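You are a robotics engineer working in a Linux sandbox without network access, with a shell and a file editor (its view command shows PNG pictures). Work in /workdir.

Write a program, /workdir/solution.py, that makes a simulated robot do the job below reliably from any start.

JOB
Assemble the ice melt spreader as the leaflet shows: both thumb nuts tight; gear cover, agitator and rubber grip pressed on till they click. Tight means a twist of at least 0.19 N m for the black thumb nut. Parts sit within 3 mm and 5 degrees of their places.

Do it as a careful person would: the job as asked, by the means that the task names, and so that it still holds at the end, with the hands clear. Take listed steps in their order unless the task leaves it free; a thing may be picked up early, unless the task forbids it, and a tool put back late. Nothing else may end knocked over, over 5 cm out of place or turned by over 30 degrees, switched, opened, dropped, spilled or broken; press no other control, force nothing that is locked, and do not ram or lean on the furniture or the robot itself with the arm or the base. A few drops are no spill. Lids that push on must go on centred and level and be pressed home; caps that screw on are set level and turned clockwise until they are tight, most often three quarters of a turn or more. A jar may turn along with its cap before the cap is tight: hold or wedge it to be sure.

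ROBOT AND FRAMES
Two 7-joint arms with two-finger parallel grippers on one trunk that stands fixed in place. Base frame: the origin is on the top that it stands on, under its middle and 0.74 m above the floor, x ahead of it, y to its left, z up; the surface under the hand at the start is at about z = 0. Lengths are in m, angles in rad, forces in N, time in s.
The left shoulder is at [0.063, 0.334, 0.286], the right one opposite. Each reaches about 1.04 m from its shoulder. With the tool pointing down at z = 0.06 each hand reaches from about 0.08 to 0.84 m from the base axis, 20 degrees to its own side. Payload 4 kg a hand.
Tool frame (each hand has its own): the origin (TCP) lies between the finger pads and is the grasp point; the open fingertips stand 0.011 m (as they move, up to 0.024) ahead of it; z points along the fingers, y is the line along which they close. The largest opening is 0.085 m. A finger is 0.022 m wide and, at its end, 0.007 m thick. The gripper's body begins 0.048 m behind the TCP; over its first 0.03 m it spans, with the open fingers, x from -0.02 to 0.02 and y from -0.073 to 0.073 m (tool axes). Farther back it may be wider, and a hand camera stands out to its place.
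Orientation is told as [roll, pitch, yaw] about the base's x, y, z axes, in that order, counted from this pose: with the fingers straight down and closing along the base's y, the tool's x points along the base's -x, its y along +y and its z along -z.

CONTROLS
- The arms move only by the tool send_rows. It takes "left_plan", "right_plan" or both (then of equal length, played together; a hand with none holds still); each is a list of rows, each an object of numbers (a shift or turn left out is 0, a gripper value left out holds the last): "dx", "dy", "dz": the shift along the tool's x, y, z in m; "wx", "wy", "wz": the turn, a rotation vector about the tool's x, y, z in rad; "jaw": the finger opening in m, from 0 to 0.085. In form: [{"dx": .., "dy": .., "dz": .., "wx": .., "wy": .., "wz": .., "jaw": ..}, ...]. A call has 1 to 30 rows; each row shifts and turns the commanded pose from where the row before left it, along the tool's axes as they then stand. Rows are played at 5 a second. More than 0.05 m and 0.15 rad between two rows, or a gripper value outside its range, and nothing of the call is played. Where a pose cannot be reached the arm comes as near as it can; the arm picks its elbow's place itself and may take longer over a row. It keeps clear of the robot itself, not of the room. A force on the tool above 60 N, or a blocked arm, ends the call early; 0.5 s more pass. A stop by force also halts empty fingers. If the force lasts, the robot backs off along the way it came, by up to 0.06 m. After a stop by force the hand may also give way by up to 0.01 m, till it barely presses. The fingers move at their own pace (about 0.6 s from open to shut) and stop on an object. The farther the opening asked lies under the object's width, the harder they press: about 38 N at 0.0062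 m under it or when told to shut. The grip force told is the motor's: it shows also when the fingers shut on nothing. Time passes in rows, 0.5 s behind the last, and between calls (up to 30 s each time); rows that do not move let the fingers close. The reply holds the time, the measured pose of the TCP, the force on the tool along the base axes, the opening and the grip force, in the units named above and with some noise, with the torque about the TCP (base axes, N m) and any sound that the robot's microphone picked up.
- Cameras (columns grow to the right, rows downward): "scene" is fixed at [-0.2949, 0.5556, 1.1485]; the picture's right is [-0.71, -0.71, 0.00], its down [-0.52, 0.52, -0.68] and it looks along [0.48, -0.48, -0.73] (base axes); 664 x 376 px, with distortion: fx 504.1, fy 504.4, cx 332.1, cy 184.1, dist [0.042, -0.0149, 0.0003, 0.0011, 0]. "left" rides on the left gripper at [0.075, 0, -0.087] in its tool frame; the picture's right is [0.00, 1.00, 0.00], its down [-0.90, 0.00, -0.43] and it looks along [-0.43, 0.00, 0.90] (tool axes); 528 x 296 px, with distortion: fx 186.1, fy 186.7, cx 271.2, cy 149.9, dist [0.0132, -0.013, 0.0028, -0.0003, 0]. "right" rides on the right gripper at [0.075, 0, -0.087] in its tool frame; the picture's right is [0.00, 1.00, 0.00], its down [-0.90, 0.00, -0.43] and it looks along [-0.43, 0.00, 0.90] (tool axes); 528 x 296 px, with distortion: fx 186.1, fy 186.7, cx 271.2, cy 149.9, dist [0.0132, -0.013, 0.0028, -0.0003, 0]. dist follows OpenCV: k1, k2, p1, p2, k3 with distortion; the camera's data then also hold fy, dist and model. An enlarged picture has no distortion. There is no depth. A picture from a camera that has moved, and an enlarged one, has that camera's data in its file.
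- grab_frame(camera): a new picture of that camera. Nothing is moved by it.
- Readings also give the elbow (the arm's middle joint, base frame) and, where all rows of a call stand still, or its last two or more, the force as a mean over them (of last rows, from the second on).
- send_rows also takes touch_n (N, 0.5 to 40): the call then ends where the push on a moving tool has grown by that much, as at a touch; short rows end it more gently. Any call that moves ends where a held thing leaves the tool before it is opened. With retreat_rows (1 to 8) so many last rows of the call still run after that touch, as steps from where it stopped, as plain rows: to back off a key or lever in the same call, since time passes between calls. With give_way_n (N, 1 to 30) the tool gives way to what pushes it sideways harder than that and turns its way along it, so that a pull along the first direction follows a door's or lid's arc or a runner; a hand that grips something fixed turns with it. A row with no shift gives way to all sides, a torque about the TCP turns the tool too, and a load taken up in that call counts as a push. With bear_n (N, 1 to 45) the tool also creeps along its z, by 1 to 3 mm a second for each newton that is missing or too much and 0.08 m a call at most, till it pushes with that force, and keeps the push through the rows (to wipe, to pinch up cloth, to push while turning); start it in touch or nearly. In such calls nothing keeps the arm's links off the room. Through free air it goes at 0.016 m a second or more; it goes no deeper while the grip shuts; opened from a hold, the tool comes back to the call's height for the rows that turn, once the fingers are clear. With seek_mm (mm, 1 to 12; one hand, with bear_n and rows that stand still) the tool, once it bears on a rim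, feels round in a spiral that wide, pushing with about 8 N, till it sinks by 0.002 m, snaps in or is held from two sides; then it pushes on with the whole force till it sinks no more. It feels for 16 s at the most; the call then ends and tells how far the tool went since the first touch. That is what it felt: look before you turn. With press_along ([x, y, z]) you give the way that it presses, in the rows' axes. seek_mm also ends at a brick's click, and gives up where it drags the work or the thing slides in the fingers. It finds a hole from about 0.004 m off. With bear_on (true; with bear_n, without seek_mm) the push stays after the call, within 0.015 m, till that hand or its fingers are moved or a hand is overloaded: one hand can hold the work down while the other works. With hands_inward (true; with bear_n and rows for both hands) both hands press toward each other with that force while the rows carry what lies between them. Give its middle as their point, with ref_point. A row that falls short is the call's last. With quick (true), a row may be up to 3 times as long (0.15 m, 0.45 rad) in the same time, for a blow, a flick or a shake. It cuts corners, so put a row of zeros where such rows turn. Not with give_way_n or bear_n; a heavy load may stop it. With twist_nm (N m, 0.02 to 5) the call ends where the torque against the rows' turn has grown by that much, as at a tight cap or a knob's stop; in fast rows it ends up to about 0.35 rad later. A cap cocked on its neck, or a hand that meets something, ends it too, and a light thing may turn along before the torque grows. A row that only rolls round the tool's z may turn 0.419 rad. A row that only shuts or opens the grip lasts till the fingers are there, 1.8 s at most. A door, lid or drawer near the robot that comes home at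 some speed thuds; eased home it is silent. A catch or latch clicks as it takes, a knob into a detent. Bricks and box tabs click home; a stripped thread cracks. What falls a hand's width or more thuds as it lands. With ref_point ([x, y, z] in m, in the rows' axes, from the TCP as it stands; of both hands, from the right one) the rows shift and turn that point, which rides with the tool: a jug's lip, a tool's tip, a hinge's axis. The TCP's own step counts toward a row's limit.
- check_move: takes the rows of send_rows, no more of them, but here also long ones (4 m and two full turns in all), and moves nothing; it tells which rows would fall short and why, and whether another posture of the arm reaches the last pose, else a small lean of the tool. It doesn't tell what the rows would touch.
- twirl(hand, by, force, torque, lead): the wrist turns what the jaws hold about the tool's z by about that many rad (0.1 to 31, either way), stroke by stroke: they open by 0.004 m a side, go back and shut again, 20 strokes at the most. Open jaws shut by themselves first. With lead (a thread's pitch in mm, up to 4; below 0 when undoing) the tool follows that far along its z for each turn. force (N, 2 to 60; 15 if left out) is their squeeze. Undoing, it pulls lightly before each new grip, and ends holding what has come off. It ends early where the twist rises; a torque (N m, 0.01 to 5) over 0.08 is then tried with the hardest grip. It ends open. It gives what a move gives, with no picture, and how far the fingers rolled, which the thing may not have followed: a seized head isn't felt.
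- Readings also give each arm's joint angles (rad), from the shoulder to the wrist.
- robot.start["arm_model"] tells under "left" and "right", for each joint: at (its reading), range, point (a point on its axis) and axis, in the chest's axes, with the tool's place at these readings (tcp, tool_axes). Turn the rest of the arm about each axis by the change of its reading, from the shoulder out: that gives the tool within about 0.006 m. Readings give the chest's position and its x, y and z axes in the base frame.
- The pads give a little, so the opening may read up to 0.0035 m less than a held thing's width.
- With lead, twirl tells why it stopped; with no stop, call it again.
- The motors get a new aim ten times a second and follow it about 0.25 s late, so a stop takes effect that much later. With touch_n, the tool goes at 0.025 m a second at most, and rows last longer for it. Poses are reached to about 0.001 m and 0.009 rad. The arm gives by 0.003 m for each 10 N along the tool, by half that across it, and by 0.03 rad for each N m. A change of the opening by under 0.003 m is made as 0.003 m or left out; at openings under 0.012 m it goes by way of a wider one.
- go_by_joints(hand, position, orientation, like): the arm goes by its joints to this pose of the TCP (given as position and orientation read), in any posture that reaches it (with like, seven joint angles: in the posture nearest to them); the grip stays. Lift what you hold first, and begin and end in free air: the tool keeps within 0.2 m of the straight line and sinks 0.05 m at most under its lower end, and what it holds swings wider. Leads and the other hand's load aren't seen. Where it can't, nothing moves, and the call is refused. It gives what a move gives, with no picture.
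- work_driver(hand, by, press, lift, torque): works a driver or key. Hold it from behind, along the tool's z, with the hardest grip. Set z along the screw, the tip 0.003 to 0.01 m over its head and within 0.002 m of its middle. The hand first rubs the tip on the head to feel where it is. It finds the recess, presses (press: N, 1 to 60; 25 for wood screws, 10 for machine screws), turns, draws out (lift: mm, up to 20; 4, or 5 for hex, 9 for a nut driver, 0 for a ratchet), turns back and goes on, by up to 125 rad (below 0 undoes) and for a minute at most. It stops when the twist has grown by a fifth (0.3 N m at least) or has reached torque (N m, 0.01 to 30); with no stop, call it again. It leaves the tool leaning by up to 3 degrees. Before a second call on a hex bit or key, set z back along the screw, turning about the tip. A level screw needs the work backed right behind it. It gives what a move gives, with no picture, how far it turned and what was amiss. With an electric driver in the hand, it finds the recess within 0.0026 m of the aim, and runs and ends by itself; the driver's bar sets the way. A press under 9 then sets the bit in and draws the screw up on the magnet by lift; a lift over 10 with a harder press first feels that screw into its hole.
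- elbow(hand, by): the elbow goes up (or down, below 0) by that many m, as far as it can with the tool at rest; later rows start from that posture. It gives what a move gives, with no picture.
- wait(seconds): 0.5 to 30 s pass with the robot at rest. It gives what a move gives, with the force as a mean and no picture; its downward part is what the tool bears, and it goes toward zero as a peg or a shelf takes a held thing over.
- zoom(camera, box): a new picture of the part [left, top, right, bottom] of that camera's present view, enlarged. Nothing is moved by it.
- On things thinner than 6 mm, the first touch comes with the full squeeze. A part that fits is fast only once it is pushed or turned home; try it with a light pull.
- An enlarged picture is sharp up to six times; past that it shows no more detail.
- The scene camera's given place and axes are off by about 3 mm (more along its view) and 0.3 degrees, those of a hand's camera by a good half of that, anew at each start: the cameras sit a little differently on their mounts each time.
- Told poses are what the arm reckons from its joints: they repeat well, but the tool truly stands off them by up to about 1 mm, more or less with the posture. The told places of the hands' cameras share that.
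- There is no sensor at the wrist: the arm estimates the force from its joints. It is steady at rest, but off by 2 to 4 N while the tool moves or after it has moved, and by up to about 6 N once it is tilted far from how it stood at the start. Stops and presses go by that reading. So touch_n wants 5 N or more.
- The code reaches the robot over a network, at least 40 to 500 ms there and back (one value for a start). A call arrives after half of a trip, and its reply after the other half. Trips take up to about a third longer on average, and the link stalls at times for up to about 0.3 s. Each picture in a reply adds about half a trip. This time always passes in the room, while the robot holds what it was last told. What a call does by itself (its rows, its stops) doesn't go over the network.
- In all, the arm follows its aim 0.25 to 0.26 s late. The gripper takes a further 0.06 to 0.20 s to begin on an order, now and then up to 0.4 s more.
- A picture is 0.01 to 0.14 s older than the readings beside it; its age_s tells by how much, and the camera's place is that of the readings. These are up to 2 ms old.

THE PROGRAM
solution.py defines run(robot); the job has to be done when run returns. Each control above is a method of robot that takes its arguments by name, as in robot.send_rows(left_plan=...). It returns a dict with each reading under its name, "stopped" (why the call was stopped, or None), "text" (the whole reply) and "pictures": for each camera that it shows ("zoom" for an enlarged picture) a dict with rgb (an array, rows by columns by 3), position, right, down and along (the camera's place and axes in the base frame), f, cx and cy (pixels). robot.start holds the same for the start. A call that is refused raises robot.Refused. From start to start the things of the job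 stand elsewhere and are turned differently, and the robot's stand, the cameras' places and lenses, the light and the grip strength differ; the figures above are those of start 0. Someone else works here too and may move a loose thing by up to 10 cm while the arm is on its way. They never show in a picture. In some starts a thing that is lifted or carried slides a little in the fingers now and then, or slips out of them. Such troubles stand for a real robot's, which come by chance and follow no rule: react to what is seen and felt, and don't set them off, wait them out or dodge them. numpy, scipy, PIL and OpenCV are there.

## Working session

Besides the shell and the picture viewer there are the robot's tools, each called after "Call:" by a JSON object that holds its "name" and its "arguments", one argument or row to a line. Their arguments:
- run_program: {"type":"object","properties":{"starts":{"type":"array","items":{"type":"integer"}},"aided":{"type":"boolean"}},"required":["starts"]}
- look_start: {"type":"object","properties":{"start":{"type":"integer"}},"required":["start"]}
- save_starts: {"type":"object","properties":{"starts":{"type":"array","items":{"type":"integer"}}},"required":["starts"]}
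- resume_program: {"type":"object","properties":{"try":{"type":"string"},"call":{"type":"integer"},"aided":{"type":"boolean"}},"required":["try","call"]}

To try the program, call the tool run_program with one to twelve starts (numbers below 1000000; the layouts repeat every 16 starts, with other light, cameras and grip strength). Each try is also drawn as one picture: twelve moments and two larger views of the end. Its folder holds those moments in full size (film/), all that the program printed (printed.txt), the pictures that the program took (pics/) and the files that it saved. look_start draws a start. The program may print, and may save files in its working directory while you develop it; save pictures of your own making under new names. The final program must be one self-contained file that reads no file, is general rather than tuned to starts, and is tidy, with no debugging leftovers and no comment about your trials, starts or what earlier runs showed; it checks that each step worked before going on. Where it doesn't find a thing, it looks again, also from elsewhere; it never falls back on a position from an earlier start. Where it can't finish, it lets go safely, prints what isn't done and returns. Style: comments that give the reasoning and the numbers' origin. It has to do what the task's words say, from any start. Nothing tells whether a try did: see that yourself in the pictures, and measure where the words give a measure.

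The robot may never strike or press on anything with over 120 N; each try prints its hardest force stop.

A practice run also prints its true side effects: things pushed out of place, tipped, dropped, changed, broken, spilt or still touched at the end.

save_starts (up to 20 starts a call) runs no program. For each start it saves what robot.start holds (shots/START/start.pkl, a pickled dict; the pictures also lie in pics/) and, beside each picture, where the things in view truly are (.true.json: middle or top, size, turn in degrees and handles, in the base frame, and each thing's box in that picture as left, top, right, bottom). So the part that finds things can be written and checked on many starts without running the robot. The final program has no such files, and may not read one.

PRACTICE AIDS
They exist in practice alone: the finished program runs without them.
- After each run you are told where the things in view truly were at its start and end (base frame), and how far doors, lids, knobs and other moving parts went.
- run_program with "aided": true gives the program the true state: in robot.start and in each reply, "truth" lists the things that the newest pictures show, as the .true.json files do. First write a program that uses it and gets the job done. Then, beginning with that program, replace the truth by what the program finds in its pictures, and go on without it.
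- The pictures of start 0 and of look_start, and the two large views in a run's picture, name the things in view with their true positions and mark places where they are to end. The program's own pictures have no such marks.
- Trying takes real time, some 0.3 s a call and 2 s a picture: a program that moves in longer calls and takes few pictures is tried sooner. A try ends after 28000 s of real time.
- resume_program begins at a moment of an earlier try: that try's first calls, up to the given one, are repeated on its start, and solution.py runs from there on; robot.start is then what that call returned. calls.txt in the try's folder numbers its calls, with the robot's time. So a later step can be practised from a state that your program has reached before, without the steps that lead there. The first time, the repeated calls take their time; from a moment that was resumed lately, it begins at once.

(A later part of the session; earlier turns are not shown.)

```bash
cd /workdir && f() { grep -vE '^  \[|^  File|^    |^Traceback|^$|scan s0|^During|^(__main__|solution)?\.?(Trouble|Askew)' runs/073_start$1/log.txt | cut -c1-150 | sed 's/Traceback (most.*//'; }; f 2 | awk '/DROPPED agitator/{p=1} p' | grep -vE '^n[0-9]+ (agitator|gripped|find)|LANDED scene|^  (holder|rest|hopper|sieve|grip)|lookout' | head -80; echo; echo "#### 4"; f 4 | awk '/DROPPED rubber/{p=1} p' | head -12;  echo "#### 1"; f 1 | awk '/DROPPED hopper/{p=1} p' | head -50
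```

```text
DROPPED agitator at 360 -426 193 from body -202 177 193 ['_run_code', '<module>', 'run', 'fit', 'install']
  LANDED right 370 -403 9 tilt 0 yaw -137.0
MISHAP the agitator was let fall 
<run_path>.Trouble: the agitator was let fall
n279 fallen agitator s0.92 d 1.0 -0.7 3.0 r 167.2 66.3 0.3
  shares 0.92 0.93 lean 180 roll 114 low -0.1 at 370 -403 9
== agitator: carried by right, tilts 45 46 w 17 cost 4.5 to 392 -36 lean 180 -> 90
width 16.3 of 16.8
n284 hold SLID s0.93 d 0.3 -0.2 -1.2 r -0.8 4.0 -0.5
n287 fallen agitator s0.96 d -0.5 -0.1 4.4 r 48.2 172.6 1.4
  shares 0.96 0.97 lean 179 roll 66 low 1.2 at 381 -27 10
== agitator: carried by right, tilts 45 45 w 17 cost 4.1 to 392 -36 lean 179 -> 90
width 16.6 of 16.8
n292 hold s0.98 d -0.1 0.0 0.0 r 0.1 0.3 0.1
n295 fallen agitator s0.90 d 0.6 1.7 4.3 r -173.7 47.0 -0.1
  shares 0.90 0.96 lean 180 roll -127 low 1.2 at 421 -48 10
== agitator: carried by right, tilts 45 46 w 17 cost 4.3 to 396 -32 lean 180 -> 90
width 16.6 of 16.8
n300 hold s0.97 d -0.0 -0.0 0.0 r -0.2 -0.0 -0.3
n303 fallen agitator s0.94 d 1.0 0.3 5.2 r -156.2 88.5 -0.2
  shares 0.97 0.94 lean 179 roll -72 low 2.1 at 417 -70 11
== agitator: carried by right, tilts 57 33 w 17 cost 4.3 to 396 -32 lean 179 -> 90
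width 16.6 of 16.8
REFUSED 1.19 0.92 0.03 1.58 0.78 1.37 -2.60 -> 1.04 0.75 0.00 1.53 0.47 1.24 0.82 : it found no way there; nothing moved
n308 hold s0.99 d -0.3 -0.0 -0.3 r 0.4 1.3 0.7
n311 fallen agitator s0.93 d 2.1 0.1 4.8 r -155.7 89.9 0.1
  shares 0.96 0.93 lean 180 roll -44 low 1.8 at 419 -71 11
MISHAP no hand can bring the agitator to its place 
<run_path>.Trouble: no hand can bring the agitator to its place
== agitator: carried by right, tilts 45 45 w 17 cost 3.7 to 392 -36 lean 180 -> 90
width 16.6 of 16.8
n316 hold s0.98 d -0.1 0.0 0.1 r 0.0 0.4 0.0
n319 fallen agitator s0.81 d 1.3 1.1 4.3 r 171.7 -52.4 0.2
  shares 0.81 0.96 lean 180 roll 125 low 1.2 at 433 -58 10
== agitator: carried by right, tilts 45 47 w 17 cost 4.8 to 396 -32 lean 180 -> 90
width 16.6 of 16.8
n324 hold s0.99 d -0.0 -0.1 0.0 r -0.4 -0.2 -0.3
n327 fallen agitator s0.95 d 0.2 -0.1 4.5 r -156.1 87.7 -0.5
  shares 0.96 0.95 lean 179 roll -79 low 1.3 at 411 -73 10
== agitator: carried by right, tilts 57 33 w 17 cost 4.3 to 396 -32 lean 179 -> 90
width 16.6 of 16.8
n332 hold s0.99 d -0.3 -0.0 -0.3 r -0.1 1.3 -0.4
n335 fallen agitator s0.95 d 0.0 -0.7 4.1 r -158.0 84.9 -0.2
  shares 0.97 0.95 lean 179 roll -76 low 1.0 at 417 -65 10
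== agitator: carried by right, tilts 45 45 w 17 cost 3.7 to 392 -36 lean 179 -> 90
width 16.6 of 16.8
n340 hold s0.97 d -0.1 0.0 0.1 r -0.0 0.5 -0.1
n343 fallen agitator s0.95 d 0.1 1.0 4.6 r -174.0 45.4 0.2
  shares 0.95 0.95 lean 180 roll -50 low 1.6 at 423 -48 11
MISHAP no hand can bring the agitator to its place 
<run_path>.Trouble: no hand can bring the agitator to its place
== agitator: carried by right, tilts 45 45 w 17 cost 4.1 to 396 -32 lean 180 -> 90
width 16.6 of 16.8
n348 hold s0.98 d 0.0 -0.0 0.1 r -0.3 -0.3 -0.2
n351 fallen agitator s0.95 d 1.6 -1.7 4.9 r -156.4 88.3 -0.0
  shares 0.97 0.95 lean 180 roll -64 low 1.8 at 407 -59 11
== agitator: carried by right, tilts 45 45 w 17 cost 4.0 to 392 -36 lean 180 -> 90
width 16.6 of 16.8
DROPPED agitator at 405 -48 103 from body 46 -111 103 ['carry', 'set_down', 'travel', 'follow', 'leg']
  LANDED right 465 -64 9 tilt 180 yaw 135.0
MISHAP the agitator has slipped out 
<run_path>.Trouble: the agitator has slipped out
n358 fallen agitator s0.87 d -0.3 0.1 4.9 r 68.5 165.6 1.7
  shares 0.96 0.87 lean 179 roll 76 low 1.7 at 465 -64 11
== agitator: carried by left, tilts 12 12 w 44 cost 0.4 to 400 -40 lean 179 -> 179
width 44.2 of 44.0
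n363 hold s0.98 d 0.0 0.1 -0.2 r 0.1 0.2 -0.2
n365 fallen agitator s0.95 d -1.6 0.5 3.6 r -178.0 -22.1 0.1
  shares 0.95 0.96 lean 179 roll -93 low 0.5 at 399 -40 10
== agitator: carried by left, tilts 0 0 w 44 cost 0.0 to 400 -40 lean 179 -> 179
width 43.5 of 44.0
n370 hold s1.00 d -0.2 0.1 0.0 r 0.1 0.1 0.3
n372 fallen agitator s0.92 d -0.6 0.1 3.4 r -130.3 123.3 -1.6
  shares 0.97 0.92 lean 179 roll -106 low 0.3 at 401 -39 9
== agitator: carried by left, tilts 0 0 w 44 cost 0.0 to 400 -40 lean 179 -> 179
width 44.2 of 44.0
n377 hold SLID s0.99 d -0.4 -0.1 4.0 r 0.5 3.9 -0.4
n379 fallen agitator s0.96 d -1.5 -0.3 5.1 r -178.0 20.8 -0.7
  shares 0.96 0.97 lean 179 roll -111 low 2.0 at 399 -39 11
== agitator: carried by left, tilts 0 0 w 44 cost 0.0 to 400 -40 lean 179 -> 179

#### 4
DROPPED rubber grip at 172 -392 208 from body 130 -119 208 ['_run_code', '<module>', 'run', 'fit', 'install']
  LANDED scene 147 -411 15 tilt 90 yaw 127.0
  LANDED right 147 -411 15 tilt 90 yaw 127.0
MISHAP the rubber grip was let fall 
<run_path>.Trouble: the rubber grip was let fall
n350 fallen rubber grip s0.64 d 54.7 -58.9 -15.0 r 49.8 51.2 -69.7
  shares 0.64 0.66 lean 66 roll 5 low -13.4 at 62 335 17
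MISHAP no hand can right the rubber grip 
<run_path>.Trouble: no hand can right the rubber grip
MISHAP no hand can right the rubber grip 
<run_path>.Trouble: no hand can right the rubber grip
MISHAP no hand can right the rubber grip 
#### 1
DROPPED hopper at 511 -496 175 from body 41 -386 177 ['_run_code', '<module>', 'run', 'fit', 'install']
  LANDED scene 546 -383 48 tilt 61 yaw -64.0
  LANDED right 546 -383 48 tilt 61 yaw -64.0
MISHAP the hopper was let fall 
<run_path>.Trouble: the hopper was let fall
n325 fallen hopper s0.86 d -2.6 -57.8 13.7 r -32.9 54.7 51.0
  shares 0.86 0.91 lean 61 roll -3 low 0.3 at 546 -383 48
== hopper: carried by right, tilts 31 31 w 3 cost 1.4 to 400 40 lean 61 -> 0
n326 hopper s0.90 d -0.5 0.0 0.6 r -0.2 0.2 -0.1
n327 hopper s0.56 d -0.0 0.2 -0.1 r 0.1 -0.1 -0.1
MISHAP the hopper is not where it was 
<run_path>.Trouble: the hopper is not where it was
n330 fallen hopper s0.86 d -26.8 -42.1 13.1 r -38.6 51.1 53.6
  shares 0.93 0.86 lean 61 roll -7 low 0.2 at 536 -378 47
== hopper: carried by left, tilts 31 31 w 3 cost 1.4 to 400 40 lean 61 -> 0
n331 hopper s0.93 d 1.3 0.4 1.2 r 0.0 -0.1 0.3
n332 hopper s0.67 d -0.7 0.5 0.4 r -0.1 0.1 -0.6
MISHAP the hopper is not where it was 
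<run_path>.Trouble: the hopper is not where it was
lookout right 510 -480 300 90
n335 fallen hopper s0.73 d -9.6 -64.5 12.6 r -41.6 50.3 65.8
  shares 0.73 0.89 lean 61 roll -3 low -0.4 at 522 -373 47
== hopper: carried by left, tilts 31 31 w 3 cost 1.4 to 400 40 lean 61 -> 0
n336 hopper s0.89 d 1.2 -0.1 2.2 r -0.4 0.1 0.1
n337 hopper s0.85 d 0.3 0.0 0.1 r -0.0 0.0 0.1
n338 hopper s0.64 d 0.4 0.2 -0.2 r 0.1 0.1 0.1
MISHAP the hopper is not where it was 
<run_path>.Trouble: the hopper is not where it was
n340 fallen hopper s0.82 d -22.4 -40.0 13.5 r -40.0 52.6 69.1
  shares 0.82 0.92 lean 62 roll 1 low -0.0 at 524 -374 48
== hopper: carried by left, tilts 31 31 w 3 cost 1.4 to 400 40 lean 62 -> 0
n341 hopper s0.89 d 1.2 0.7 1.5 r -0.1 0.1 0.0
n342 hopper s0.66 d 0.2 -0.1 0.7 r -0.1 0.0 0.1
n343 hopper s0.68 d 1.0 -0.2 -0.9 r -0.1 0.1 -0.4
MISHAP the hopper is not where it was 
<run_path>.Trouble: the hopper is not where it was
n345 fallen hopper s0.81 d -23.0 -43.5 13.1 r -42.4 49.8 62.0
  shares 0.85 0.81 lean 62 roll -6 low -0.5 at 528 -374 47
== hopper: carried by right, tilts 31 31 w 3 cost 1.4 to 400 40 lean 62 -> 0
n346 hopper s0.91 d 0.3 0.5 -0.1 r 0.1 -0.1 0.1
n347 hopper s0.91 d 0.0 -0.1 0.1 r -0.0 0.4 0.3
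n348 hopper s0.90 d 0.1 -0.1 -0.1 r 0.3 0.1 0.1
width 4.6 of 3.0
n349 gripped s0.38 d -0.8 1.0 0.4 r -0.7 -0.2 -1.2
n350 hold SLID s0.97 d 3.4 1.4 -1.9 r -0.2 -0.0 -2.0
n353 fallen hopper s0.87 d 6.2 -14.1 -15.4 r -0.6 0.7 172.9
  shares 0.87 0.93 lean 1 roll 45 low -0.7 at 401 40 40
== hopper: right, tilt 0 cost 2.8
n354 hopper s0.89 d 0.2 0.4 0.5 r 0.1 0.0 0.5
n355 hopper s0.87 d -0.2 -0.0 0.0 r 0.0 0.1 0.0
```

```bash
cd /workdir && python3 dev/show.py runs/073_start2 2 1.0 279:0 279:1 287:0 287:1 && cp /tmp/a.png /tmp/b.png && python3 dev/show.py runs/073_start1 2 1.0 326 327:1 332:1 338:1; grep -n "def agitator_shape" -A10 src/b_parts.py; grep -n "def hopper_shape" -A10 src/b_parts.py
```

```text
88:def agitator_shape():
89-    s = Shape(1.0).tube(8.4, 0, 18).ring(8.1, 17.7).ring(8.4, 0.3).box(-22, 22, -1.5, 1.5, 0.5, 7.2)
90-    for a, y, z in itertools.product((-1, 1), (-1.5, 1.5), (0.8, 7.1)):
91-        s.line((10 * a, y, z), (21.5 * a, y, z))
92-    return s
93-
94-
95-def grip_shape():
96-    """Its origin is the middle of the open end."""
97-    s = Shape(2.0).tube(14.7, 0, 86.2, hole=10).tube(14.3, 86.2, 89.5, top=11.6)
98-    return s.ring(14.4, 0).ring(10, 0).ring(14.3, 86.2).ring(11.6, 89.4)
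101:def hopper_shape():
102-    s = Shape(3.0).tube(32, 0, 14, hole=29.3).tube(32, 14, 54.5, hole=29.3, top=62).tube(62, 54.5, 80, hole=59)
103-    return s.ring(61.9, 79.9).ring(58.9, 80).ring(58.6, 58.2).ring(53.8, 58).ring(32.1, 0).ring(29.4, 0)
104-
105-
106-def sieve_shape():
107-    s = Shape(3.0).tube(58, 0, 3, hole=53, wall=False).tube(8, 4, 24).ring(7.8, 23.8)
108-    for r in (58.1, 52.7, 42.9, 40.9, 31.9, 30, 20.8):
109-        s.ring(r, 3.6)
110-    for a, side in itertools.product(np.arange(12) * np.pi / 6, (-1, 1)):
111-        s.line(*apply(turn(z=a), [(22, side, 3.6), (52, side, 3.6)]))
```

View /tmp/b.png

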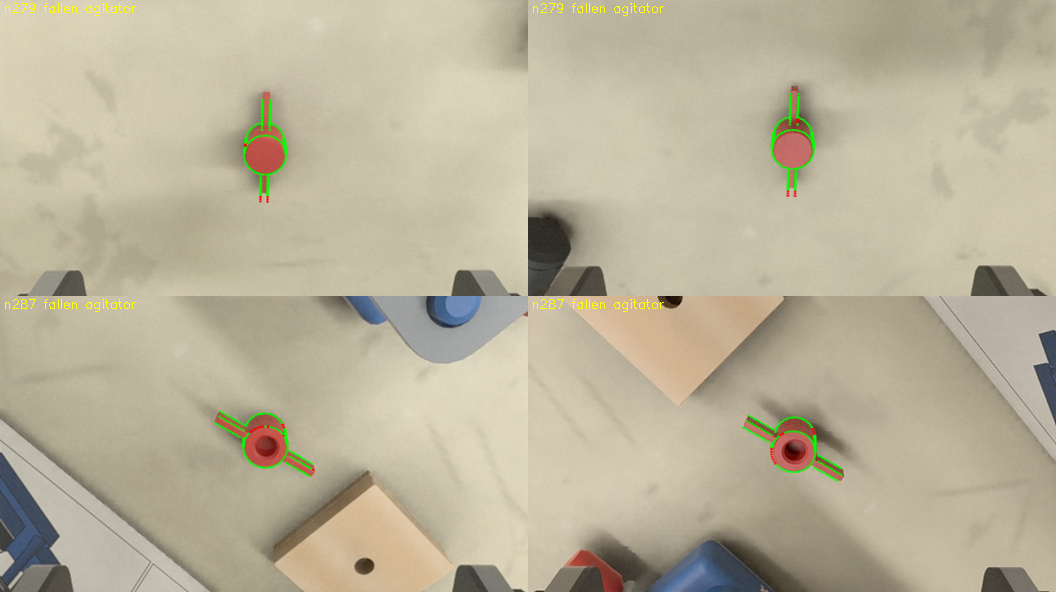

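View /tmp/a.png

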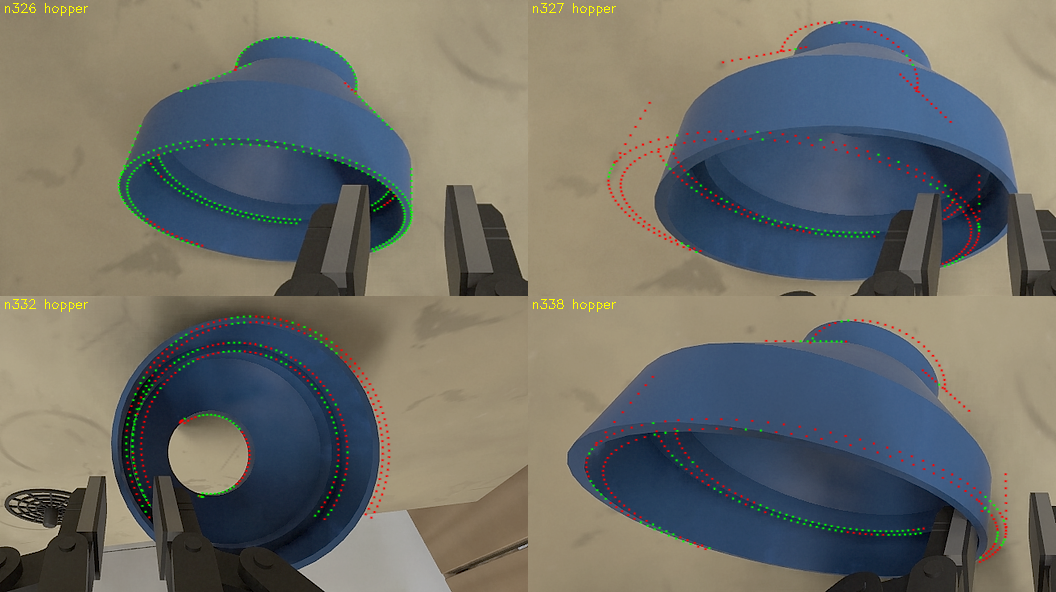

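```bash
cd /workdir && grep -A26 -m1 '^n326 ' runs/073_start1/log.txt | grep -vE '^  File|^    ' | cut -c1-170 | head -14;  grep -A8 -m1 '^n331 ' runs/073_start1/log.txt | cut -c1-170 | head -6; f() { grep -vE '^  \[|^  File|^    |^Traceback|^$|scan s0|^During|^<run_path' runs/073_start$1/log.txt | cut -c1-150 | sed 's/Traceback (most.*//'; }; for s in 4 9; do echo "#### $s"; f $s | awk '/DROPPED gear spindle/{p=1} /== gear crank/{p=0} p' | grep -vE 'LANDED scene|^n[0-9]+ (find|gear spindle|body)'; done
```

```text
n326 hopper s0.90 d -0.5 0.0 0.6 r -0.2 0.2 -0.1
  [1356] t2752 r send_rows {'touch_n': 8} p 514.7 -317.2 109.5 F 0 -2 4 Tz 0.08 w 21.7  
n327 hopper s0.56 d -0.0 0.2 -0.1 r 0.1 -0.1 -0.1
MISHAP the hopper is not where it was Traceback (most recent call last):
<run_path>.Trouble: the hopper is not where it was

  [1358] t2754 r send_rows  p 514.7 -317.2 109.6 F 0 -2 4 Tz 0.07 w 29.6  
n331 hopper s0.93 d 1.3 0.4 1.2 r 0.0 -0.1 0.3
  [1383] t2817 l send_rows {'touch_n': 8} p 496.8 -316.7 111.3 F 0 -2 1 Tz 0.00 w 20.9  
n332 hopper s0.67 d -0.7 0.5 0.4 r -0.1 0.1 -0.6
MISHAP the hopper is not where it was Traceback (most recent call last):
  File "solution.py", line 2494, in fit
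    return self.install(part)
#### 4
DROPPED gear spindle at 349 -32 252 from body -158 162 253 ['_run_code', '<module>', 'run', 'fit', 'install']
  LANDED left 351 -76 17 tilt 104 yaw 161.0
MISHAP the gear spindle was let fall 
  holder 0.92 err 1 1 1 yaw -0
  spindle 0.33 err 6 -9 -0 yaw -3
lookout left 150 0 300 180
n46 fallen gear spindle s0.02 d 14.5 7.2 9.3 r 136.9 -14.3 -104.4
  shares 0.02 0.36 lean 105 roll 12 low -9.6 at -162 118 9
lookout right 390 0 300 0
  spindle 0.49 err 3 -8 1 yaw -1
n49 fallen gear spindle s0.81 d -31.1 43.6 18.1 r 47.5 96.1 -38.6
  shares 0.81 0.81 lean 104 roll -1 low 1.4 at 352 -77 19
== gear spindle: carried by right, tilts 5 5 w 8 cost 0.4 to 376 67 lean 104 -> 94
width 8.0 of 8.0
n53 gripped s0.79 d -0.2 -0.3 0.1 r 0.0 0.1 0.1
n54 hold s0.87 d 0.1 0.2 -1.3 r -0.0 -0.9 -0.1
n56 fallen gear spindle s0.74 d -11.2 -33.3 -2.0 r -37.8 93.8 66.9
  shares 0.83 0.74 lean 93 roll 23 low 0.5 at 402 120 10
== gear spindle: left, tilt 47 cost 3.1
width 7.6 of 8.0
n60 gripped s0.84 d 1.8 -0.2 -1.2 r -0.0 0.5 -0.0
n61 hold s0.84 d 0.5 -0.4 -0.0 r -0.2 0.2 0.5
  10 free h 5.0 off -0.2 0.1 rot 0.0 0.1 -0.1
seat h 3.0 off -0.0 0.1 rot 0.0 0.1 -0.1
n65 check s0.86 d -1.3 -0.3 7.3 r 0.2 -0.1 -4.4
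checked -0.7 1.1 7.3 rot -0.0 -0.3 -4.4
MISHAP the gear spindle is not home 
== gear spindle: left, tilt 0 cost 1.4
width 7.6 of 8.0
n69 gripped s0.87 d -0.0 -0.1 0.0 r 0.0 -0.5 0.0
n70 hold s0.86 d -0.3 -0.1 0.6 r -0.0 -0.1 0.1
  10 free h 5.7 off -0.7 -0.5 rot -0.1 0.1 -0.2
seat h 4.0 off -0.2 -0.5 rot -0.0 0.1 -0.2
n74 check s0.92 d -0.9 -0.7 4.4 r 0.2 -0.1 0.0
checked -1.0 0.7 4.4 rot -0.0 -0.2 0.0
MISHAP the gear spindle is not home 
== gear spindle: right, tilt 15 cost 2.1
width 7.6 of 8.0
n78 gripped s0.93 d -0.1 0.1 0.0 r -0.0 -0.3 -0.1
seat h 1.9 off -0.4 1.7 rot -0.8 -0.0 -0.3
n80 check s0.93 d -0.3 0.4 0.7 r -0.2 0.1 -0.7
checked 0.3 0.4 0.7 rot -0.0 0.2 -0.7
#### 9
DROPPED gear spindle at 484 42 190 from body 113 100 190 ['_run_code', '<module>', 'run', 'fit', 'install']
  LANDED left 405 101 12 tilt 98 yaw 15.0
MISHAP the gear spindle was let fall 
  holder 0.88 err 1 -0 1 yaw 0
  spindle 0.13 err -6 8 1 yaw 4
n47 fallen gear spindle s0.71 d 34.6 -40.1 6.1 r -101.6 63.1 97.6
  shares 0.71 0.73 lean 98 roll 12 low 1.2 at 405 101 13
== gear spindle: carried by right, tilts 2 2 w 8 cost 0.2 to 338 26 lean 98 -> 94
width 7.6 of 8.0
n51 gripped s0.81 d 0.0 -0.1 -0.2 r -0.0 -0.2 0.0
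n52 hold s0.80 d -0.1 0.0 0.3 r -0.4 0.4 -0.1
n54 fallen gear spindle s0.75 d -15.1 -49.5 -0.9 r -44.1 90.3 63.8
  shares 0.75 0.75 lean 93 roll 16 low 1.8 at 360 82 11
== gear spindle: carried by right, tilts 0 1 w 8 cost 0.1 to 204 326 lean 94 -> 94
width 7.6 of 8.0
n58 gripped s0.77 d -0.1 -0.3 0.1 r -0.1 0.1 0.4
n59 hold s0.80 d -0.0 0.0 -0.1 r 0.3 -0.4 -0.1
== gear spindle: right, tilt 59 cost 3.1
width 7.6 of 8.0
n63 gripped s0.78 d -0.1 0.2 0.2 r -0.1 -0.2 0.0
DROPPED gear spindle at 240 280 28 from body -115 354 29 ['fit', 'install', 'lift', 'lift', 'move']
  LANDED right 242 278 9 tilt 95 yaw -158.0
MISHAP the gear spindle has slipped out 
n65 fallen gear spindle s0.84 d -10.0 13.1 0.9 r 46.5 86.0 -34.2
  shares 0.87 0.84 lean 96 roll 6 low 0.5 at 241 279 10
== gear spindle: right, tilt 48 cost 2.7
width 7.6 of 8.0
n69 gripped s0.64 d -0.2 0.0 0.2 r -0.3 -0.3 -0.0
n70 hold SLID s0.91 d 9.5 0.7 -19.8 r -1.6 18.8 -0.9
MISHAP the right hand met something: stopped in row 3 (right hand): the force on the tool changed by as much as was asked; the commanded pose now lies
n73 hold SLID s0.91 d -2.0 0.1 -14.2 r 1.0 11.7 0.6
MISHAP the right hand met something: stopped in row 4 (right hand): the force on the tool changed by as much as was asked; the commanded pose now lies
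n75 hold SLID s0.41 d -5.2 -1.1 16.7 r 1.5 2.6 0.1
== gear spindle: carried by left, tilts 0 0 w 8 cost 0.1 to 358 22 lean 94 -> 94
width 7.6 of 8.0
n79 gripped s0.66 d 0.3 0.2 0.3 r 0.1 0.3 0.1
n80 hold SLID s0.76 d 2.7 -0.4 -17.0 r -1.0 -14.3 0.1
== gear spindle: left, tilt 47 cost 4.8
width 7.6 of 8.0
n84 gripped s0.77 d 0.8 -0.0 -0.6 r -0.1 0.2 0.1
n85 hold SLID s0.88 d 4.1 0.2 0.3 r -0.4 2.8 0.3
  10 free h 5.1 off 0.3 -0.4 rot -0.1 0.1 -0.2
seat h 4.3 off 0.8 -0.5 rot -0.4 0.3 -0.1
n89 check s0.84 d -0.6 -0.3 6.8 r 0.1 -0.0 9.2
checked -0.6 -0.3 6.8 rot 0.0 -0.0 9.2
MISHAP the gear spindle is not home 
== gear spindle: left, tilt 0 cost 1.2
width 7.6 of 8.0
n93 gripped s0.90 d 0.0 -0.1 0.0 r 0.1 -0.4 0.1
n94 hold s0.89 d -0.2 0.1 0.5 r -0.0 -0.0 -0.1
  10 free h 5.1 off 0.2 0.8 rot -0.0 0.2 -0.2
seat h 3.6 off 0.2 0.2 rot -0.1 0.2 -0.2
n98 check s0.89 d 0.2 1.1 3.5 r -0.3 0.2 -0.4
checked 0.1 1.1 3.5 rot -0.3 0.2 -0.4
MISHAP the gear spindle is not home 
== gear spindle: right, tilt 0 cost 2.8
width 8.0 of 8.0
n102 gripped s0.93 d 0.0 -0.1 0.0 r 0.1 -0.3 0.1
seat h 1.8 off 0.8 -0.2 rot 0.4 0.0 0.1
n104 check s0.92 d -0.0 -0.4 1.3 r 0.1 0.0 0.0
checked 0.0 -0.4 1.3 rot 0.1 0.1 0.0
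```

```bash
cd /workdir && python3 dev/show.py runs/073_start4 2 1.0 65:1 74:1 80:1 78:0; awk '/^n61 /{p=1} /^n80 /{p=0} p' runs/073_start4/log.txt | grep -E '^  \[|seat|free' | grep -E 'TOUCH|seat|free|touch_n.: 6' | cut -c1-150
```

```text
  [176] t349 l send_rows {'touch_n': 6} p 230.0 -222.4 105.3 F 3 2 -1 Tz -0.36 w 7.6  
  10 free h 5.0 off -0.2 0.1 rot 0.0 0.1 -0.1
  [177] t351 l send_rows {'touch_n': 6} p 230.0 -222.6 103.3 F 3 2 0 Tz -0.31 w 7.6 stopped in row 5 (left hand): TOUCH 
seat h 3.0 off -0.0 0.1 rot 0.0 0.1 -0.1
  [212] t408 l send_rows {'touch_n': 6} p 247.4 -233.2 149.2 F 1 1 0 Tz -0.06 w 7.6  
  10 free h 5.7 off -0.7 -0.5 rot -0.1 0.1 -0.2
  [213] t410 l send_rows {'touch_n': 6} p 247.4 -233.5 147.5 F 0 0 2 Tz -0.04 w 7.6 stopped in row 6 (left hand): TOUCH 
seat h 4.0 off -0.2 -0.5 rot -0.0 0.1 -0.2
  [238] t451 r send_rows {'touch_n': 6} p 250.2 -230.6 146.7 F -0 -1 0 Tz 0.11 w 7.6 stopped in row 3 (right hand): TOUCH 
seat h 1.9 off -0.4 1.7 rot -0.8 -0.0 -0.3
```

View /tmp/a.png

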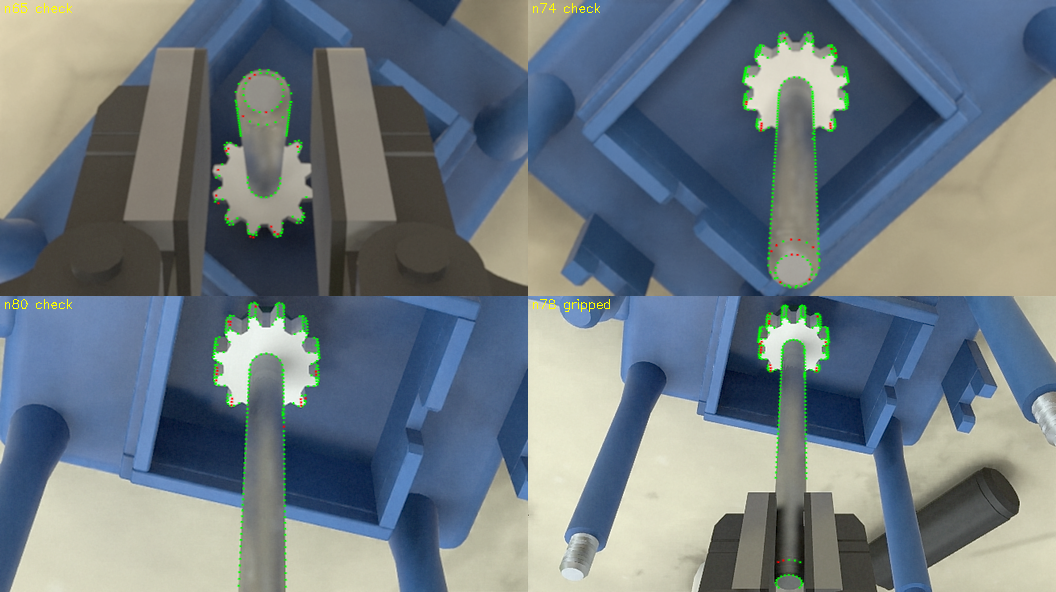

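```bash
cd /workdir && sed -n 1,135p src/a_geom.py; cat dev/t9.py dev/t8.py dev/off.py
```

```text
import collections
import contextlib
import copy
import functools
import itertools
import operator

import cv2
import numpy as np
from scipy.sparse.csgraph import dijkstra
from scipy.spatial.distance import cdist
from scipy.spatial.transform import Rotation

MM = 0.001
DEG = np.pi / 180
UP = np.array([0.0, 0.0, 1.0])
FIRST = operator.itemgetter(0)


# ---------------------------------------------------------------- poses
# A pose is a 4 x 4 matrix; lengths are in metres unless they are marked MM.

def pose(rotation=None, position=(0, 0, 0)):
    T = np.eye(4)
    if rotation is not None:
        T[:3, :3] = rotation
    T[:3, 3] = position
    return T


def shift(x=0.0, y=0.0, z=0.0):
    return pose(None, (x, y, z))


def turn(x=0.0, y=0.0, z=0.0):
    """The pose that turns by this rotation vector."""
    return pose(cv2.Rodrigues(np.array([x, y, z], float))[0])


def inv(T):
    return pose(T[:3, :3].T, -T[:3, :3].T @ T[:3, 3])


def apply(T, points):
    return np.asarray(points, float) @ T[:3, :3].T + T[:3, 3]


def rotvec(T):
    return Rotation.from_matrix(T[:3, :3]).as_rotvec()


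def norm(v):
    return float(np.linalg.norm(v))


def unit(v):
    return v / (np.linalg.norm(v, axis=-1, keepdims=True) + 1e-12)


def wrap(angle, period=2 * np.pi):
    return (angle + period / 2) % period - period / 2


def heading(T):
    """The direction of a pose's x axis, seen from above."""
    return float(np.arctan2(T[1, 0], T[0, 0]))


def bearing(T):
    """The direction of a pose's z axis, seen from above."""
    return float(np.arctan2(T[1, 2], T[0, 2]))


def roll(T):
    """How far a pose that leans is turned about its own z axis; at zero its x axis points downward."""
    return float(np.arctan2(T[2, 1], -T[2, 0]))


def lean(T):
    """The angle between a pose's z axis and the vertical."""
    return float(np.arccos(np.clip(T[2, 2], -1, 1)))


def upright(x, y, yaw=0.0, z=0.0):
    return shift(x, y, z) @ turn(z=yaw)


def nudge(T, twist, frame):
    """T, shifted along and turned about the axes of frame (three shifts, three turns)."""
    return frame @ shift(*twist[:3]) @ turn(*twist[3:]) @ inv(frame) @ T


def raised(T, height):
    return shift(z=height) @ T


def spun(T, angle, centre):
    """T, turned about the vertical through centre."""
    return nudge(T, (0, 0, 0, 0, 0, angle), shift(*centre))


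def between(A, B, share):
    """The pose that lies this share of the way from A to B."""
    T = A @ turn(*(share * rotvec(inv(A) @ B)))
    T[:3, 3] = A[:3, 3] + share * (B[:3, 3] - A[:3, 3])
    return T


# ---------------------------------------------------------------- shapes

class Shape:
    """A rigid thing made of tubes along its z axis and of boxes, given in millimetres.

    The solids tell what the thing hides and what it fills; the edges are what is looked for
    in pictures."""

    def __init__(self, spacing=2.0):
        self.spacing = spacing
        self.tubes = np.zeros((0, 6))       # x, y, z0, z1, outer radius, inner radius
        self.boxes = np.zeros((0, 2, 3))    # lower and upper corner
        self.points = np.zeros((0, 3))
        self.tangents = np.zeros((0, 3))
        self.rounds = []                    # round walls, whose outline depends on the viewpoint
        self.tags = []  # DEV

    def _edge(self, points, tangents):
        self.points = np.vstack([self.points, points * MM])
        self.tangents = np.vstack([self.tangents, unit(tangents)])

    def _along(self, length):
        count = max(2, int(length / self.spacing))
        return (np.arange(count) + 0.5) / count

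    def line(self, a, b):
        a, b = np.array(a, float), np.array(b, float)
# offline: refit the two-view notes of fallen parts. usage: t9.py rundir n...
exec(open('/workdir/dev/show.py').read().split("if __name__")[0])
import time
def say(*a): pass
d=rundir(sys.argv[1]); ims=[]
class Off(Table):
    def __init__(s,N): s.N=N
    def known(s):
        out=[]
        for sh,T in s.N['others']: t=Thing('x',sh); t.pose=T; out.append(t)
        return out
    def around(s,part,spot): return s.N['others']
    def top(s): return np.vstack([v.on_level(np.array([(x,y) for x in range(10,520,30) for y in range(10,290,30)],float),0) for v in s.N['views']])
for n in sys.argv[2:]:
    N=load_note(d,n); part=[p for p in part_list() if p.name==N['label'][7:]][0]; part.pose=np.eye(4); part.fall()
    if os.environ.get('TEETH'): part.set_shape(crank_shape((0,5.1)))
    v=N['views']; b=Off(N); t=time.time()
    spot=N['before'][:3,3] if lean(N['before'])==0 else apply(N['before'],part.mark()).mean(0)
    T=b.fit_fallen(part,v,spot)
    shares=[best_fit([c],part.shape,[T],(MM,MM,MM,0,0,0),part.fit_frame,N['others'])[0] for c in v]
    print(n,part.name,np.round(shares,2),'lean %.0f roll %.0f low %.1f'%(lean(T)/DEG,roll(T)/DEG,apply(T,part.corners)[:,2].min()/MM),np.round(part.centre(T)/MM),'%.0fs'%(time.time()-t),flush=True)
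    ims+=[draw(c,[(part.shape,T)],N['others'],0.7,label=n) for c in v]
sheet(ims,4)
# offline: can typical fallen poses be righted?
exec(open('/workdir/dev/off.py').read())
CASES=[(0,94.5,15),(0,94.5,15),(0,94.5,15),(1,0,0),(1,101,165),(8,141,0),(8,90,-70),(7,135,10),(6,90,0),(10,62,0),(1,97,88),(1,97,-88),(2,167,0),(2,180,0),(2,90,0),(2,90,90),(2,90,180),(2,165,90),(5,90,0),(5,180,0),(7,180,0),(7,130,40),(8,180,0),(8,90,68),(9,0,0),(9,180,0),(10,61.2,0),(10,180,0),(3,12,30),(4,10,50),(11,14,0)]
rng=np.random.default_rng(int(sys.argv[1]))
for i,pol,rl in CASES if len(sys.argv)<3 else [c for c in CASES if str(c[0]) in sys.argv[2:]]:
    b=bench_at(int(rng.integers(16))); p=b.parts[i]
    for q in b.parts[:i]: q.fitted=q.seat; q.pose=b.body.pose@q.seat
    if p.pose is None: continue
    c=p.centre(); R=p.resting(pol*DEG,rl*DEG); p.fall()
    p.pose=upright(*c[:2],rng.uniform(0,6.3))@shift(*-p.centre(R)*(1,1,0))@R; p.lost=False
    out=[]; t=time.time()
    if i==0:
        p.fallen=False; cost,h,g=b.plan(p,p.pose); d=cost>AWKWARD and (b.detour(p,EASY) or b.detour(p,min(cost-1,9))); out.append('detour %.1f'%b.plan(p,d[2])[0] if d else ''); out.append('direct cost %.1f'%cost+(' tilt %.0f z %.0f'%(lean(p.pose@g.pose@DOWN)/DEG,g.pose[2,3]/MM) if g else ''))
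    for k in range(4 if i else 0):
        try: h,g,T=b.righting(p)
        except Trouble as e: out.append('FAIL'); break
        out.append('%s w%.0f c%.1f %.0f/%.0f ->%.0f'%(h.name[0],g.width/MM,g.cost,lean(p.pose@g.pose@DOWN)/DEG,lean(T@g.pose@DOWN)/DEG,lean(T)/DEG))
        p.pose=T
        if p.tipped(T)<0.1 or lean(T)<0.6 and p.stands: break
        if i==10 and lean(T)<2: p.pose=upright(*T[:2,3],bearing(T))@p.resting(61.2*DEG)
    print(p.name,pol,rl,'|',' | '.join(out),'%.0fs'%(time.time()-t),flush=True)
# offline: planning on the saved starts
import pickle,glob,sys,os,json,time
os.chdir('/tmp')
for _f in sorted(glob.glob('/workdir/src/[a-y]_*.py'))+['/workdir/dev/hooks.py']: exec(compile(open(_f).read(),_f,'exec'))
class Fake:
    Refused=KeyError
    def __init__(s,n): s.start=pickle.load(open(f'/workdir/shots/{n}/start.pkl','rb'))
def truths(n):
    out=[]
    for c in ('scene','left','right'):
        for t in json.load(open(f'/workdir/shots/{n}/pics/000_{c}.true.json'))['things']:
            if not any(u['name']==t['name'] and u['centre']==t['centre'] for u in out): out.append(t)
    extra={4:[dict(name='agitator',centre=[0.045,-0.157,0.009],yaw=-93.0)]}.get(n,[])
    m=96+n+16*(n<4)
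    for c in ('scene','left','right') if n<16 else []:
        for t in json.load(open(f'/workdir/shots/{m}/pics/000_{c}.true.json'))['things']+extra:
            if not any(u['name']==t['name'] and norm(np.array(u['centre'])-t['centre'])<0.01 for u in out): out.append(t)
    return out
def bench_at(n):
    b=Bench(Fake(n)); seed(b,truths(n)); return b
class Sim(Fake):
    """kinematic stand-in: moves succeed, pictures are not taken"""
    def attach(s,b):
        s.b=b; s.state={h.name:dict(q=h.q.copy(),T=h.tool.copy(),w=.085) for h in b.hands}; s.t=0; s.n=0; s.worst=(1,'')
    def reply(s,stopped=None):
        r=dict(t=s.t,stopped=stopped); s.n+=1
        for n,st in s.state.items():
            r.update({n+'_position':st['T'][:3,3],n+'_orientation':Rotation.from_matrix((st['T']@DOWN)[:3,:3]).as_euler('xyz'),n+'_joint angles':st['q'],n+'_width':st['w'],n+'_ft_force':[0,0,0],n+'_torque':[0,0,0]})
        return r
    def wait(s,seconds): return s.reply()
    def twirl(s,**k): return dict(s.reply(),text='',**{'fingers rolled':3})
    def go_by_joints(s,hand,position,orientation,like):
        st=s.state[hand]; st['q']=np.array(like); st['T']=pose(Rotation.from_euler('xyz',orientation).as_matrix(),position)@DOWN
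        return s.reply()
    def send_rows(s,**k):
        h=[h for h in s.b.hands if h.name+'_plan' in k][0]; st=s.state[h.name]
        for row in k[h.name+'_plan']:
            T=st['T']@shift(*[row.get(a,0) for a in ('dx','dy','dz')])@turn(*[row.get(a,0) for a in ('wx','wy','wz')])
            q=h.arm.solve(T,0.0)
            if q is None or np.abs(q-st['q']).max()>1.2: return s.reply()
            st['q'],st['T']=q,T
            if 'jaw' in row: st['w']=row['jaw']+(0.009 if row['jaw']<st['w']-0.015 and T[2,3]<0.11 and h.jaw<0.062 and s.b.__dict__.get('closing') else 0)
        return s.reply()
def sim_at(n):
    r=Sim(n); b=Bench(r); seed(b,truths(n)); r.attach(b); return b
```

```bash
cd /workdir && sed -n 135,273p src/a_geom.py; grep -n "def evidence" -B22 -A14 src/c_vision.py; grep -n "def nut_shape" -A8 src/b_parts.py; grep -n "def flow_disc_shape" -A10 src/b_parts.py
```

```text
        a, b = np.array(a, float), np.array(b, float)
        share = self._along(norm(b - a))[:, None]
        self._edge(a + share * (b - a), np.tile(b - a, (len(share), 1)))
        self.tags += [('line', tuple(a), tuple(b))] * len(share)  # DEV
        return self

    def loop(self, x0, x1, y0, y1, z, trim=0.0):
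        """A level rectangle of edges that leaves out its rounded corners."""
        for y in (y0, y1):
            self.line((x0 + trim, y, z), (x1 - trim, y, z))
        for x in (x0, x1):
            self.line((x, y0 + trim, z), (x, y1 - trim, z))
        return self

    def ring(self, r, z, at=(0, 0)):
        a = 2 * np.pi * self._along(max(2 * np.pi * r, 20 * self.spacing))
        c, s = np.cos(a), np.sin(a)
        self._edge(np.c_[at[0] + r * c, at[1] + r * s, z + 0 * a], np.c_[-s, c, 0 * a])
        self.tags += [('ring', r, z, at)] * len(a)  # DEV
        return self

    def teeth(self, count, root, tip, faces):
        """The outlines of a gear's teeth on the faces at these heights, and their tips between two faces."""
        for a in np.arange(count) * 2 * np.pi / count:
            corners = apply(turn(z=a), [(root, -1.6, 0), (tip, -0.75, 0), (tip, 0.75, 0), (root, 1.6, 0)])
            for z, i in itertools.product(faces, range(3)):
                self.line(corners[i] + z * UP, corners[i + 1] + z * UP)
            for corner in corners[1:3] if len(faces) == 2 else ():
                self.line(corner + faces[0] * UP, corner + faces[1] * UP)
        return self

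    def tube(self, r, z0, z1, at=(0, 0), hole=0.0, top=None, wall=True):
        """A cylinder or, with another radius at the top, a cone; a cone is filled with slices."""
        top = r if top is None else top
        levels = np.linspace(0, 1, 2 + int(abs(top - r) / 3))
        for lo, hi in zip(levels, levels[1:]):
            outer = r + (top - r) * (lo if top > r else hi)
            inner = hole and hole + outer - r
            row = [*at, z0 + lo * (z1 - z0), z0 + hi * (z1 - z0), outer, inner]
            self.tubes = np.vstack([self.tubes, np.array(row) * MM])
        if wall:
            self.rounds.append((np.array(at) * MM, z0 * MM, z1 * MM, r * MM, top * MM, self._along(z1 - z0)))
        return self

    def box(self, x0, x1, y0, y1, z0, z1):
        corners = np.sort([[x0, y0, z0], [x1, y1, z1]], axis=0) * MM
        self.boxes = np.concatenate([self.boxes, corners[None]])
        return self

    def edges(self, eye):
        """Edge points and their directions for a viewer at eye, all in the shape's own frame."""
        points, tangents = [self.points], [self.tangents]
        self.last_tags = list(self.tags)  # DEV
        for at, z0, z1, r0, r1, share in self.rounds:
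            d = eye[:2] - at
            reach = r0 + (r1 - r0) * (eye[2] - z0) / (z1 - z0)
            if abs(reach) > 0.95 * norm(d):
                continue
            for side in (-1, 1):
                a = np.arctan2(d[1], d[0]) + side * np.arccos(reach / norm(d))
                out = np.array([np.cos(a), np.sin(a)])
                lo, hi = np.r_[at + r0 * out, z0], np.r_[at + r1 * out, z1]
                points.append(lo + share[:, None] * (hi - lo))
                tangents.append(np.tile(unit(hi - lo), (len(share), 1)))
                self.last_tags += [('wall', round(r0 / MM, 2), round(z0 / MM, 1), round(z1 / MM, 1), tuple(np.round(at / MM, 1)))] * len(share)  # DEV
        return np.vstack(points), np.vstack(tangents)

    def hides(self, points, eye, grow=-0.4 * MM):
        """Which lines of sight from points to eye pass through the solids, grown by so much."""
        p, d = points[:, None, :], (eye - points)[:, None, :] + 1e-12
        hidden = np.zeros(len(points), bool)
        if len(self.boxes):
            a, b = (self.boxes[:, 0] - grow - p) / d, (self.boxes[:, 1] + grow - p) / d
            enter, leave = np.minimum(a, b).max(2), np.maximum(a, b).min(2)
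            hidden |= (np.maximum(enter, 0) < np.minimum(leave, 1)).any(1)
        if len(self.tubes):
            x, y, z0, z1, outer, inner = self.tubes.T
            a, b = (z0 - grow - p[..., 2]) / d[..., 2], (z1 + grow - p[..., 2]) / d[..., 2]
            enter, leave = np.maximum(np.minimum(a, b), 0), np.minimum(np.maximum(a, b), 1)
            px, py, dx, dy = p[..., 0] - x, p[..., 1] - y, d[..., 0], d[..., 1]

            def radius(t):
                return np.hypot(px + t * dx, py + t * dy)

            nearest = np.clip(-(px * dx + py * dy) / (dx * dx + dy * dy), enter, leave)
            farthest = np.maximum(radius(enter), radius(leave))
            hidden |= ((enter < leave) & (radius(nearest) < outer + grow)
                       & ((farthest > inner - grow) | (inner == 0))).any(1)
        return hidden

    def distance(self, points):
        """How far points lie from the solids (zero inside them)."""
        p = points[:, None, :]
        best = np.full(len(points), np.inf)
        if len(self.boxes):
            out = np.maximum(np.maximum(self.boxes[:, 0] - p, p - self.boxes[:, 1]), 0)
            best = np.sqrt((out * out).sum(2).min(1))
        if len(self.tubes):
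            x, y, z0, z1, outer, inner = self.tubes.T
            r = np.hypot(p[..., 0] - x, p[..., 1] - y)
            across = np.maximum(np.maximum(r - outer, inner - r), 0)
            along = np.maximum(np.maximum(z0 - p[..., 2], p[..., 2] - z1), 0)
            best = np.minimum(best, np.hypot(across, along).min(1))
        return best

    def solids(self):
        """For each solid, some points on its outside."""
        a = np.arange(12) * np.pi / 6
        return [np.array(list(itertools.product(*box.T))) for box in self.boxes] + [
            np.vstack([np.c_[x + r * np.cos(a), y + r * np.sin(a), z + 0 * a]
                       for z in np.linspace(z0, z1, 2 + int((z1 - z0) / 0.02))]) for x, y, z0, z1, r, _ in self.tubes]

    def outline(self):
        """Some points spread over the shape's outside."""
        points = np.vstack(self.solids())
        return points[np.unique(np.round(points / (8 * MM)), axis=0, return_index=True)[1]]


class Group:
    """Several shapes that are treated as one, each at its pose, which may also flatten it."""

    def __init__(self, members):
        self.members = [(shape, T, np.linalg.inv(T)) for shape, T in members]

    def edges(self, eye):
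        found = [(shape.edges(apply(back, eye)), T) for shape, T, back in self.members]
        return np.vstack([apply(T, p) for (p, _), T in found]), np.vstack([t @ T[:3, :3].T for (_, t), T in found])

    def hides(self, points, eye, grow=-0.4 * MM):
        hidden = np.zeros(len(points), bool)
        for shape, _, back in self.members:
            hidden[~hidden] = shape.hides(apply(back, points[~hidden]), apply(back, eye), grow)
        return hidden

    def distance(self, points):
        return np.min([shape.distance(apply(back, points)) for shape, _, back in self.members], axis=0)

    def outline(self):
        return np.vstack([apply(T, shape.outline()) for shape, T, _ in self.members])
155-        lhs, rhs = np.eye(6), -twist
156-        for view in views:
157-            world, normals, offset, weight = matches(view, shape, T, step, others)
158-            rows = twist_rows(view, world, normals, frame) * freedom
159-            weight = trust(view, weight, T, step)
160-            lhs = lhs + rows.T @ (rows * weight[:, None])
161-            rhs = rhs + rows.T @ (offset * weight)
162-        twist = twist + np.linalg.solve(lhs, rhs)
163-        T = nudge(start, twist * freedom, frame)
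164-    return T
165-
166-
167-def support(views, shape, T, others=()):
168-    """The share of the shape's visible edge points that have an edge right on them, and their number."""
169-    good = total = 0
170-    for view in views:
171-        _, _, offset, weight = matches(view, shape, T, 1.0 * MM, others)
172-        good += np.sum((weight > 0) & (np.abs(offset) < max(1.0, 0.5 * MM / view.pixel(T[:3, 3]))))
173-        total += len(offset)
174-    return good / max(total, 1), total
175-
176-
177:def evidence(views, shape, T, others=()):
178-    """The edge points seen, less those missed. Unlike the share, it favours the pose that explains more."""
179-    share, count = support(views, shape, T, others)
180-    return (2 * share - 1.1) * count
181-
182-
183-def sweep(views, shape, guesses, shifts, step, others=(), keep=3):
184-    """The best few poses, with their scores, among all guesses tried with all shifts (spaced by step)."""
185-    found = []
186-    for T in guesses:
187-        score, count = np.zeros(len(shifts)), 0
188-        for view in views:
189-            points, _, normals = view.edges(shape, T, others)
190-            few = slice(None, None, 1 + len(points) // 250)
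191-            points, normals = apply(T, points[few]), normals[few]
78:def nut_shape():
79-    """The brass insert shows from below only."""
80-    return Shape(1.0).tube(12.4, 0, 15, hole=4).ring(12.4, 14.8).ring(4.3, 15).ring(12.1, 0).ring(7.6, 0).ring(4, 0)
81-
82-
83-def flow_disc_shape():
84-    s = Shape(1.5).tube(25, 0, 3, wall=False).ring(25.1, 2.8).ring(4.85, 3, (0, 17)).ring(4.85, 3, (0, -17))
85-    return s.tube(8.3, 3, 19, hole=4.3).ring(8.3, 18.8).ring(4.5, 19)
86-
83:def flow_disc_shape():
84-    s = Shape(1.5).tube(25, 0, 3, wall=False).ring(25.1, 2.8).ring(4.85, 3, (0, 17)).ring(4.85, 3, (0, -17))
85-    return s.tube(8.3, 3, 19, hole=4.3).ring(8.3, 18.8).ring(4.5, 19)
86-
87-
88-def agitator_shape():
89-    s = Shape(1.0).tube(8.4, 0, 18).ring(8.1, 17.7).ring(8.4, 0.3).box(-22, 22, -1.5, 1.5, 0.5, 7.2)
90-    for a, y, z in itertools.product((-1, 1), (-1.5, 1.5), (0.8, 7.1)):
91-        s.line((10 * a, y, z), (21.5 * a, y, z))
92-    return s
93-
```

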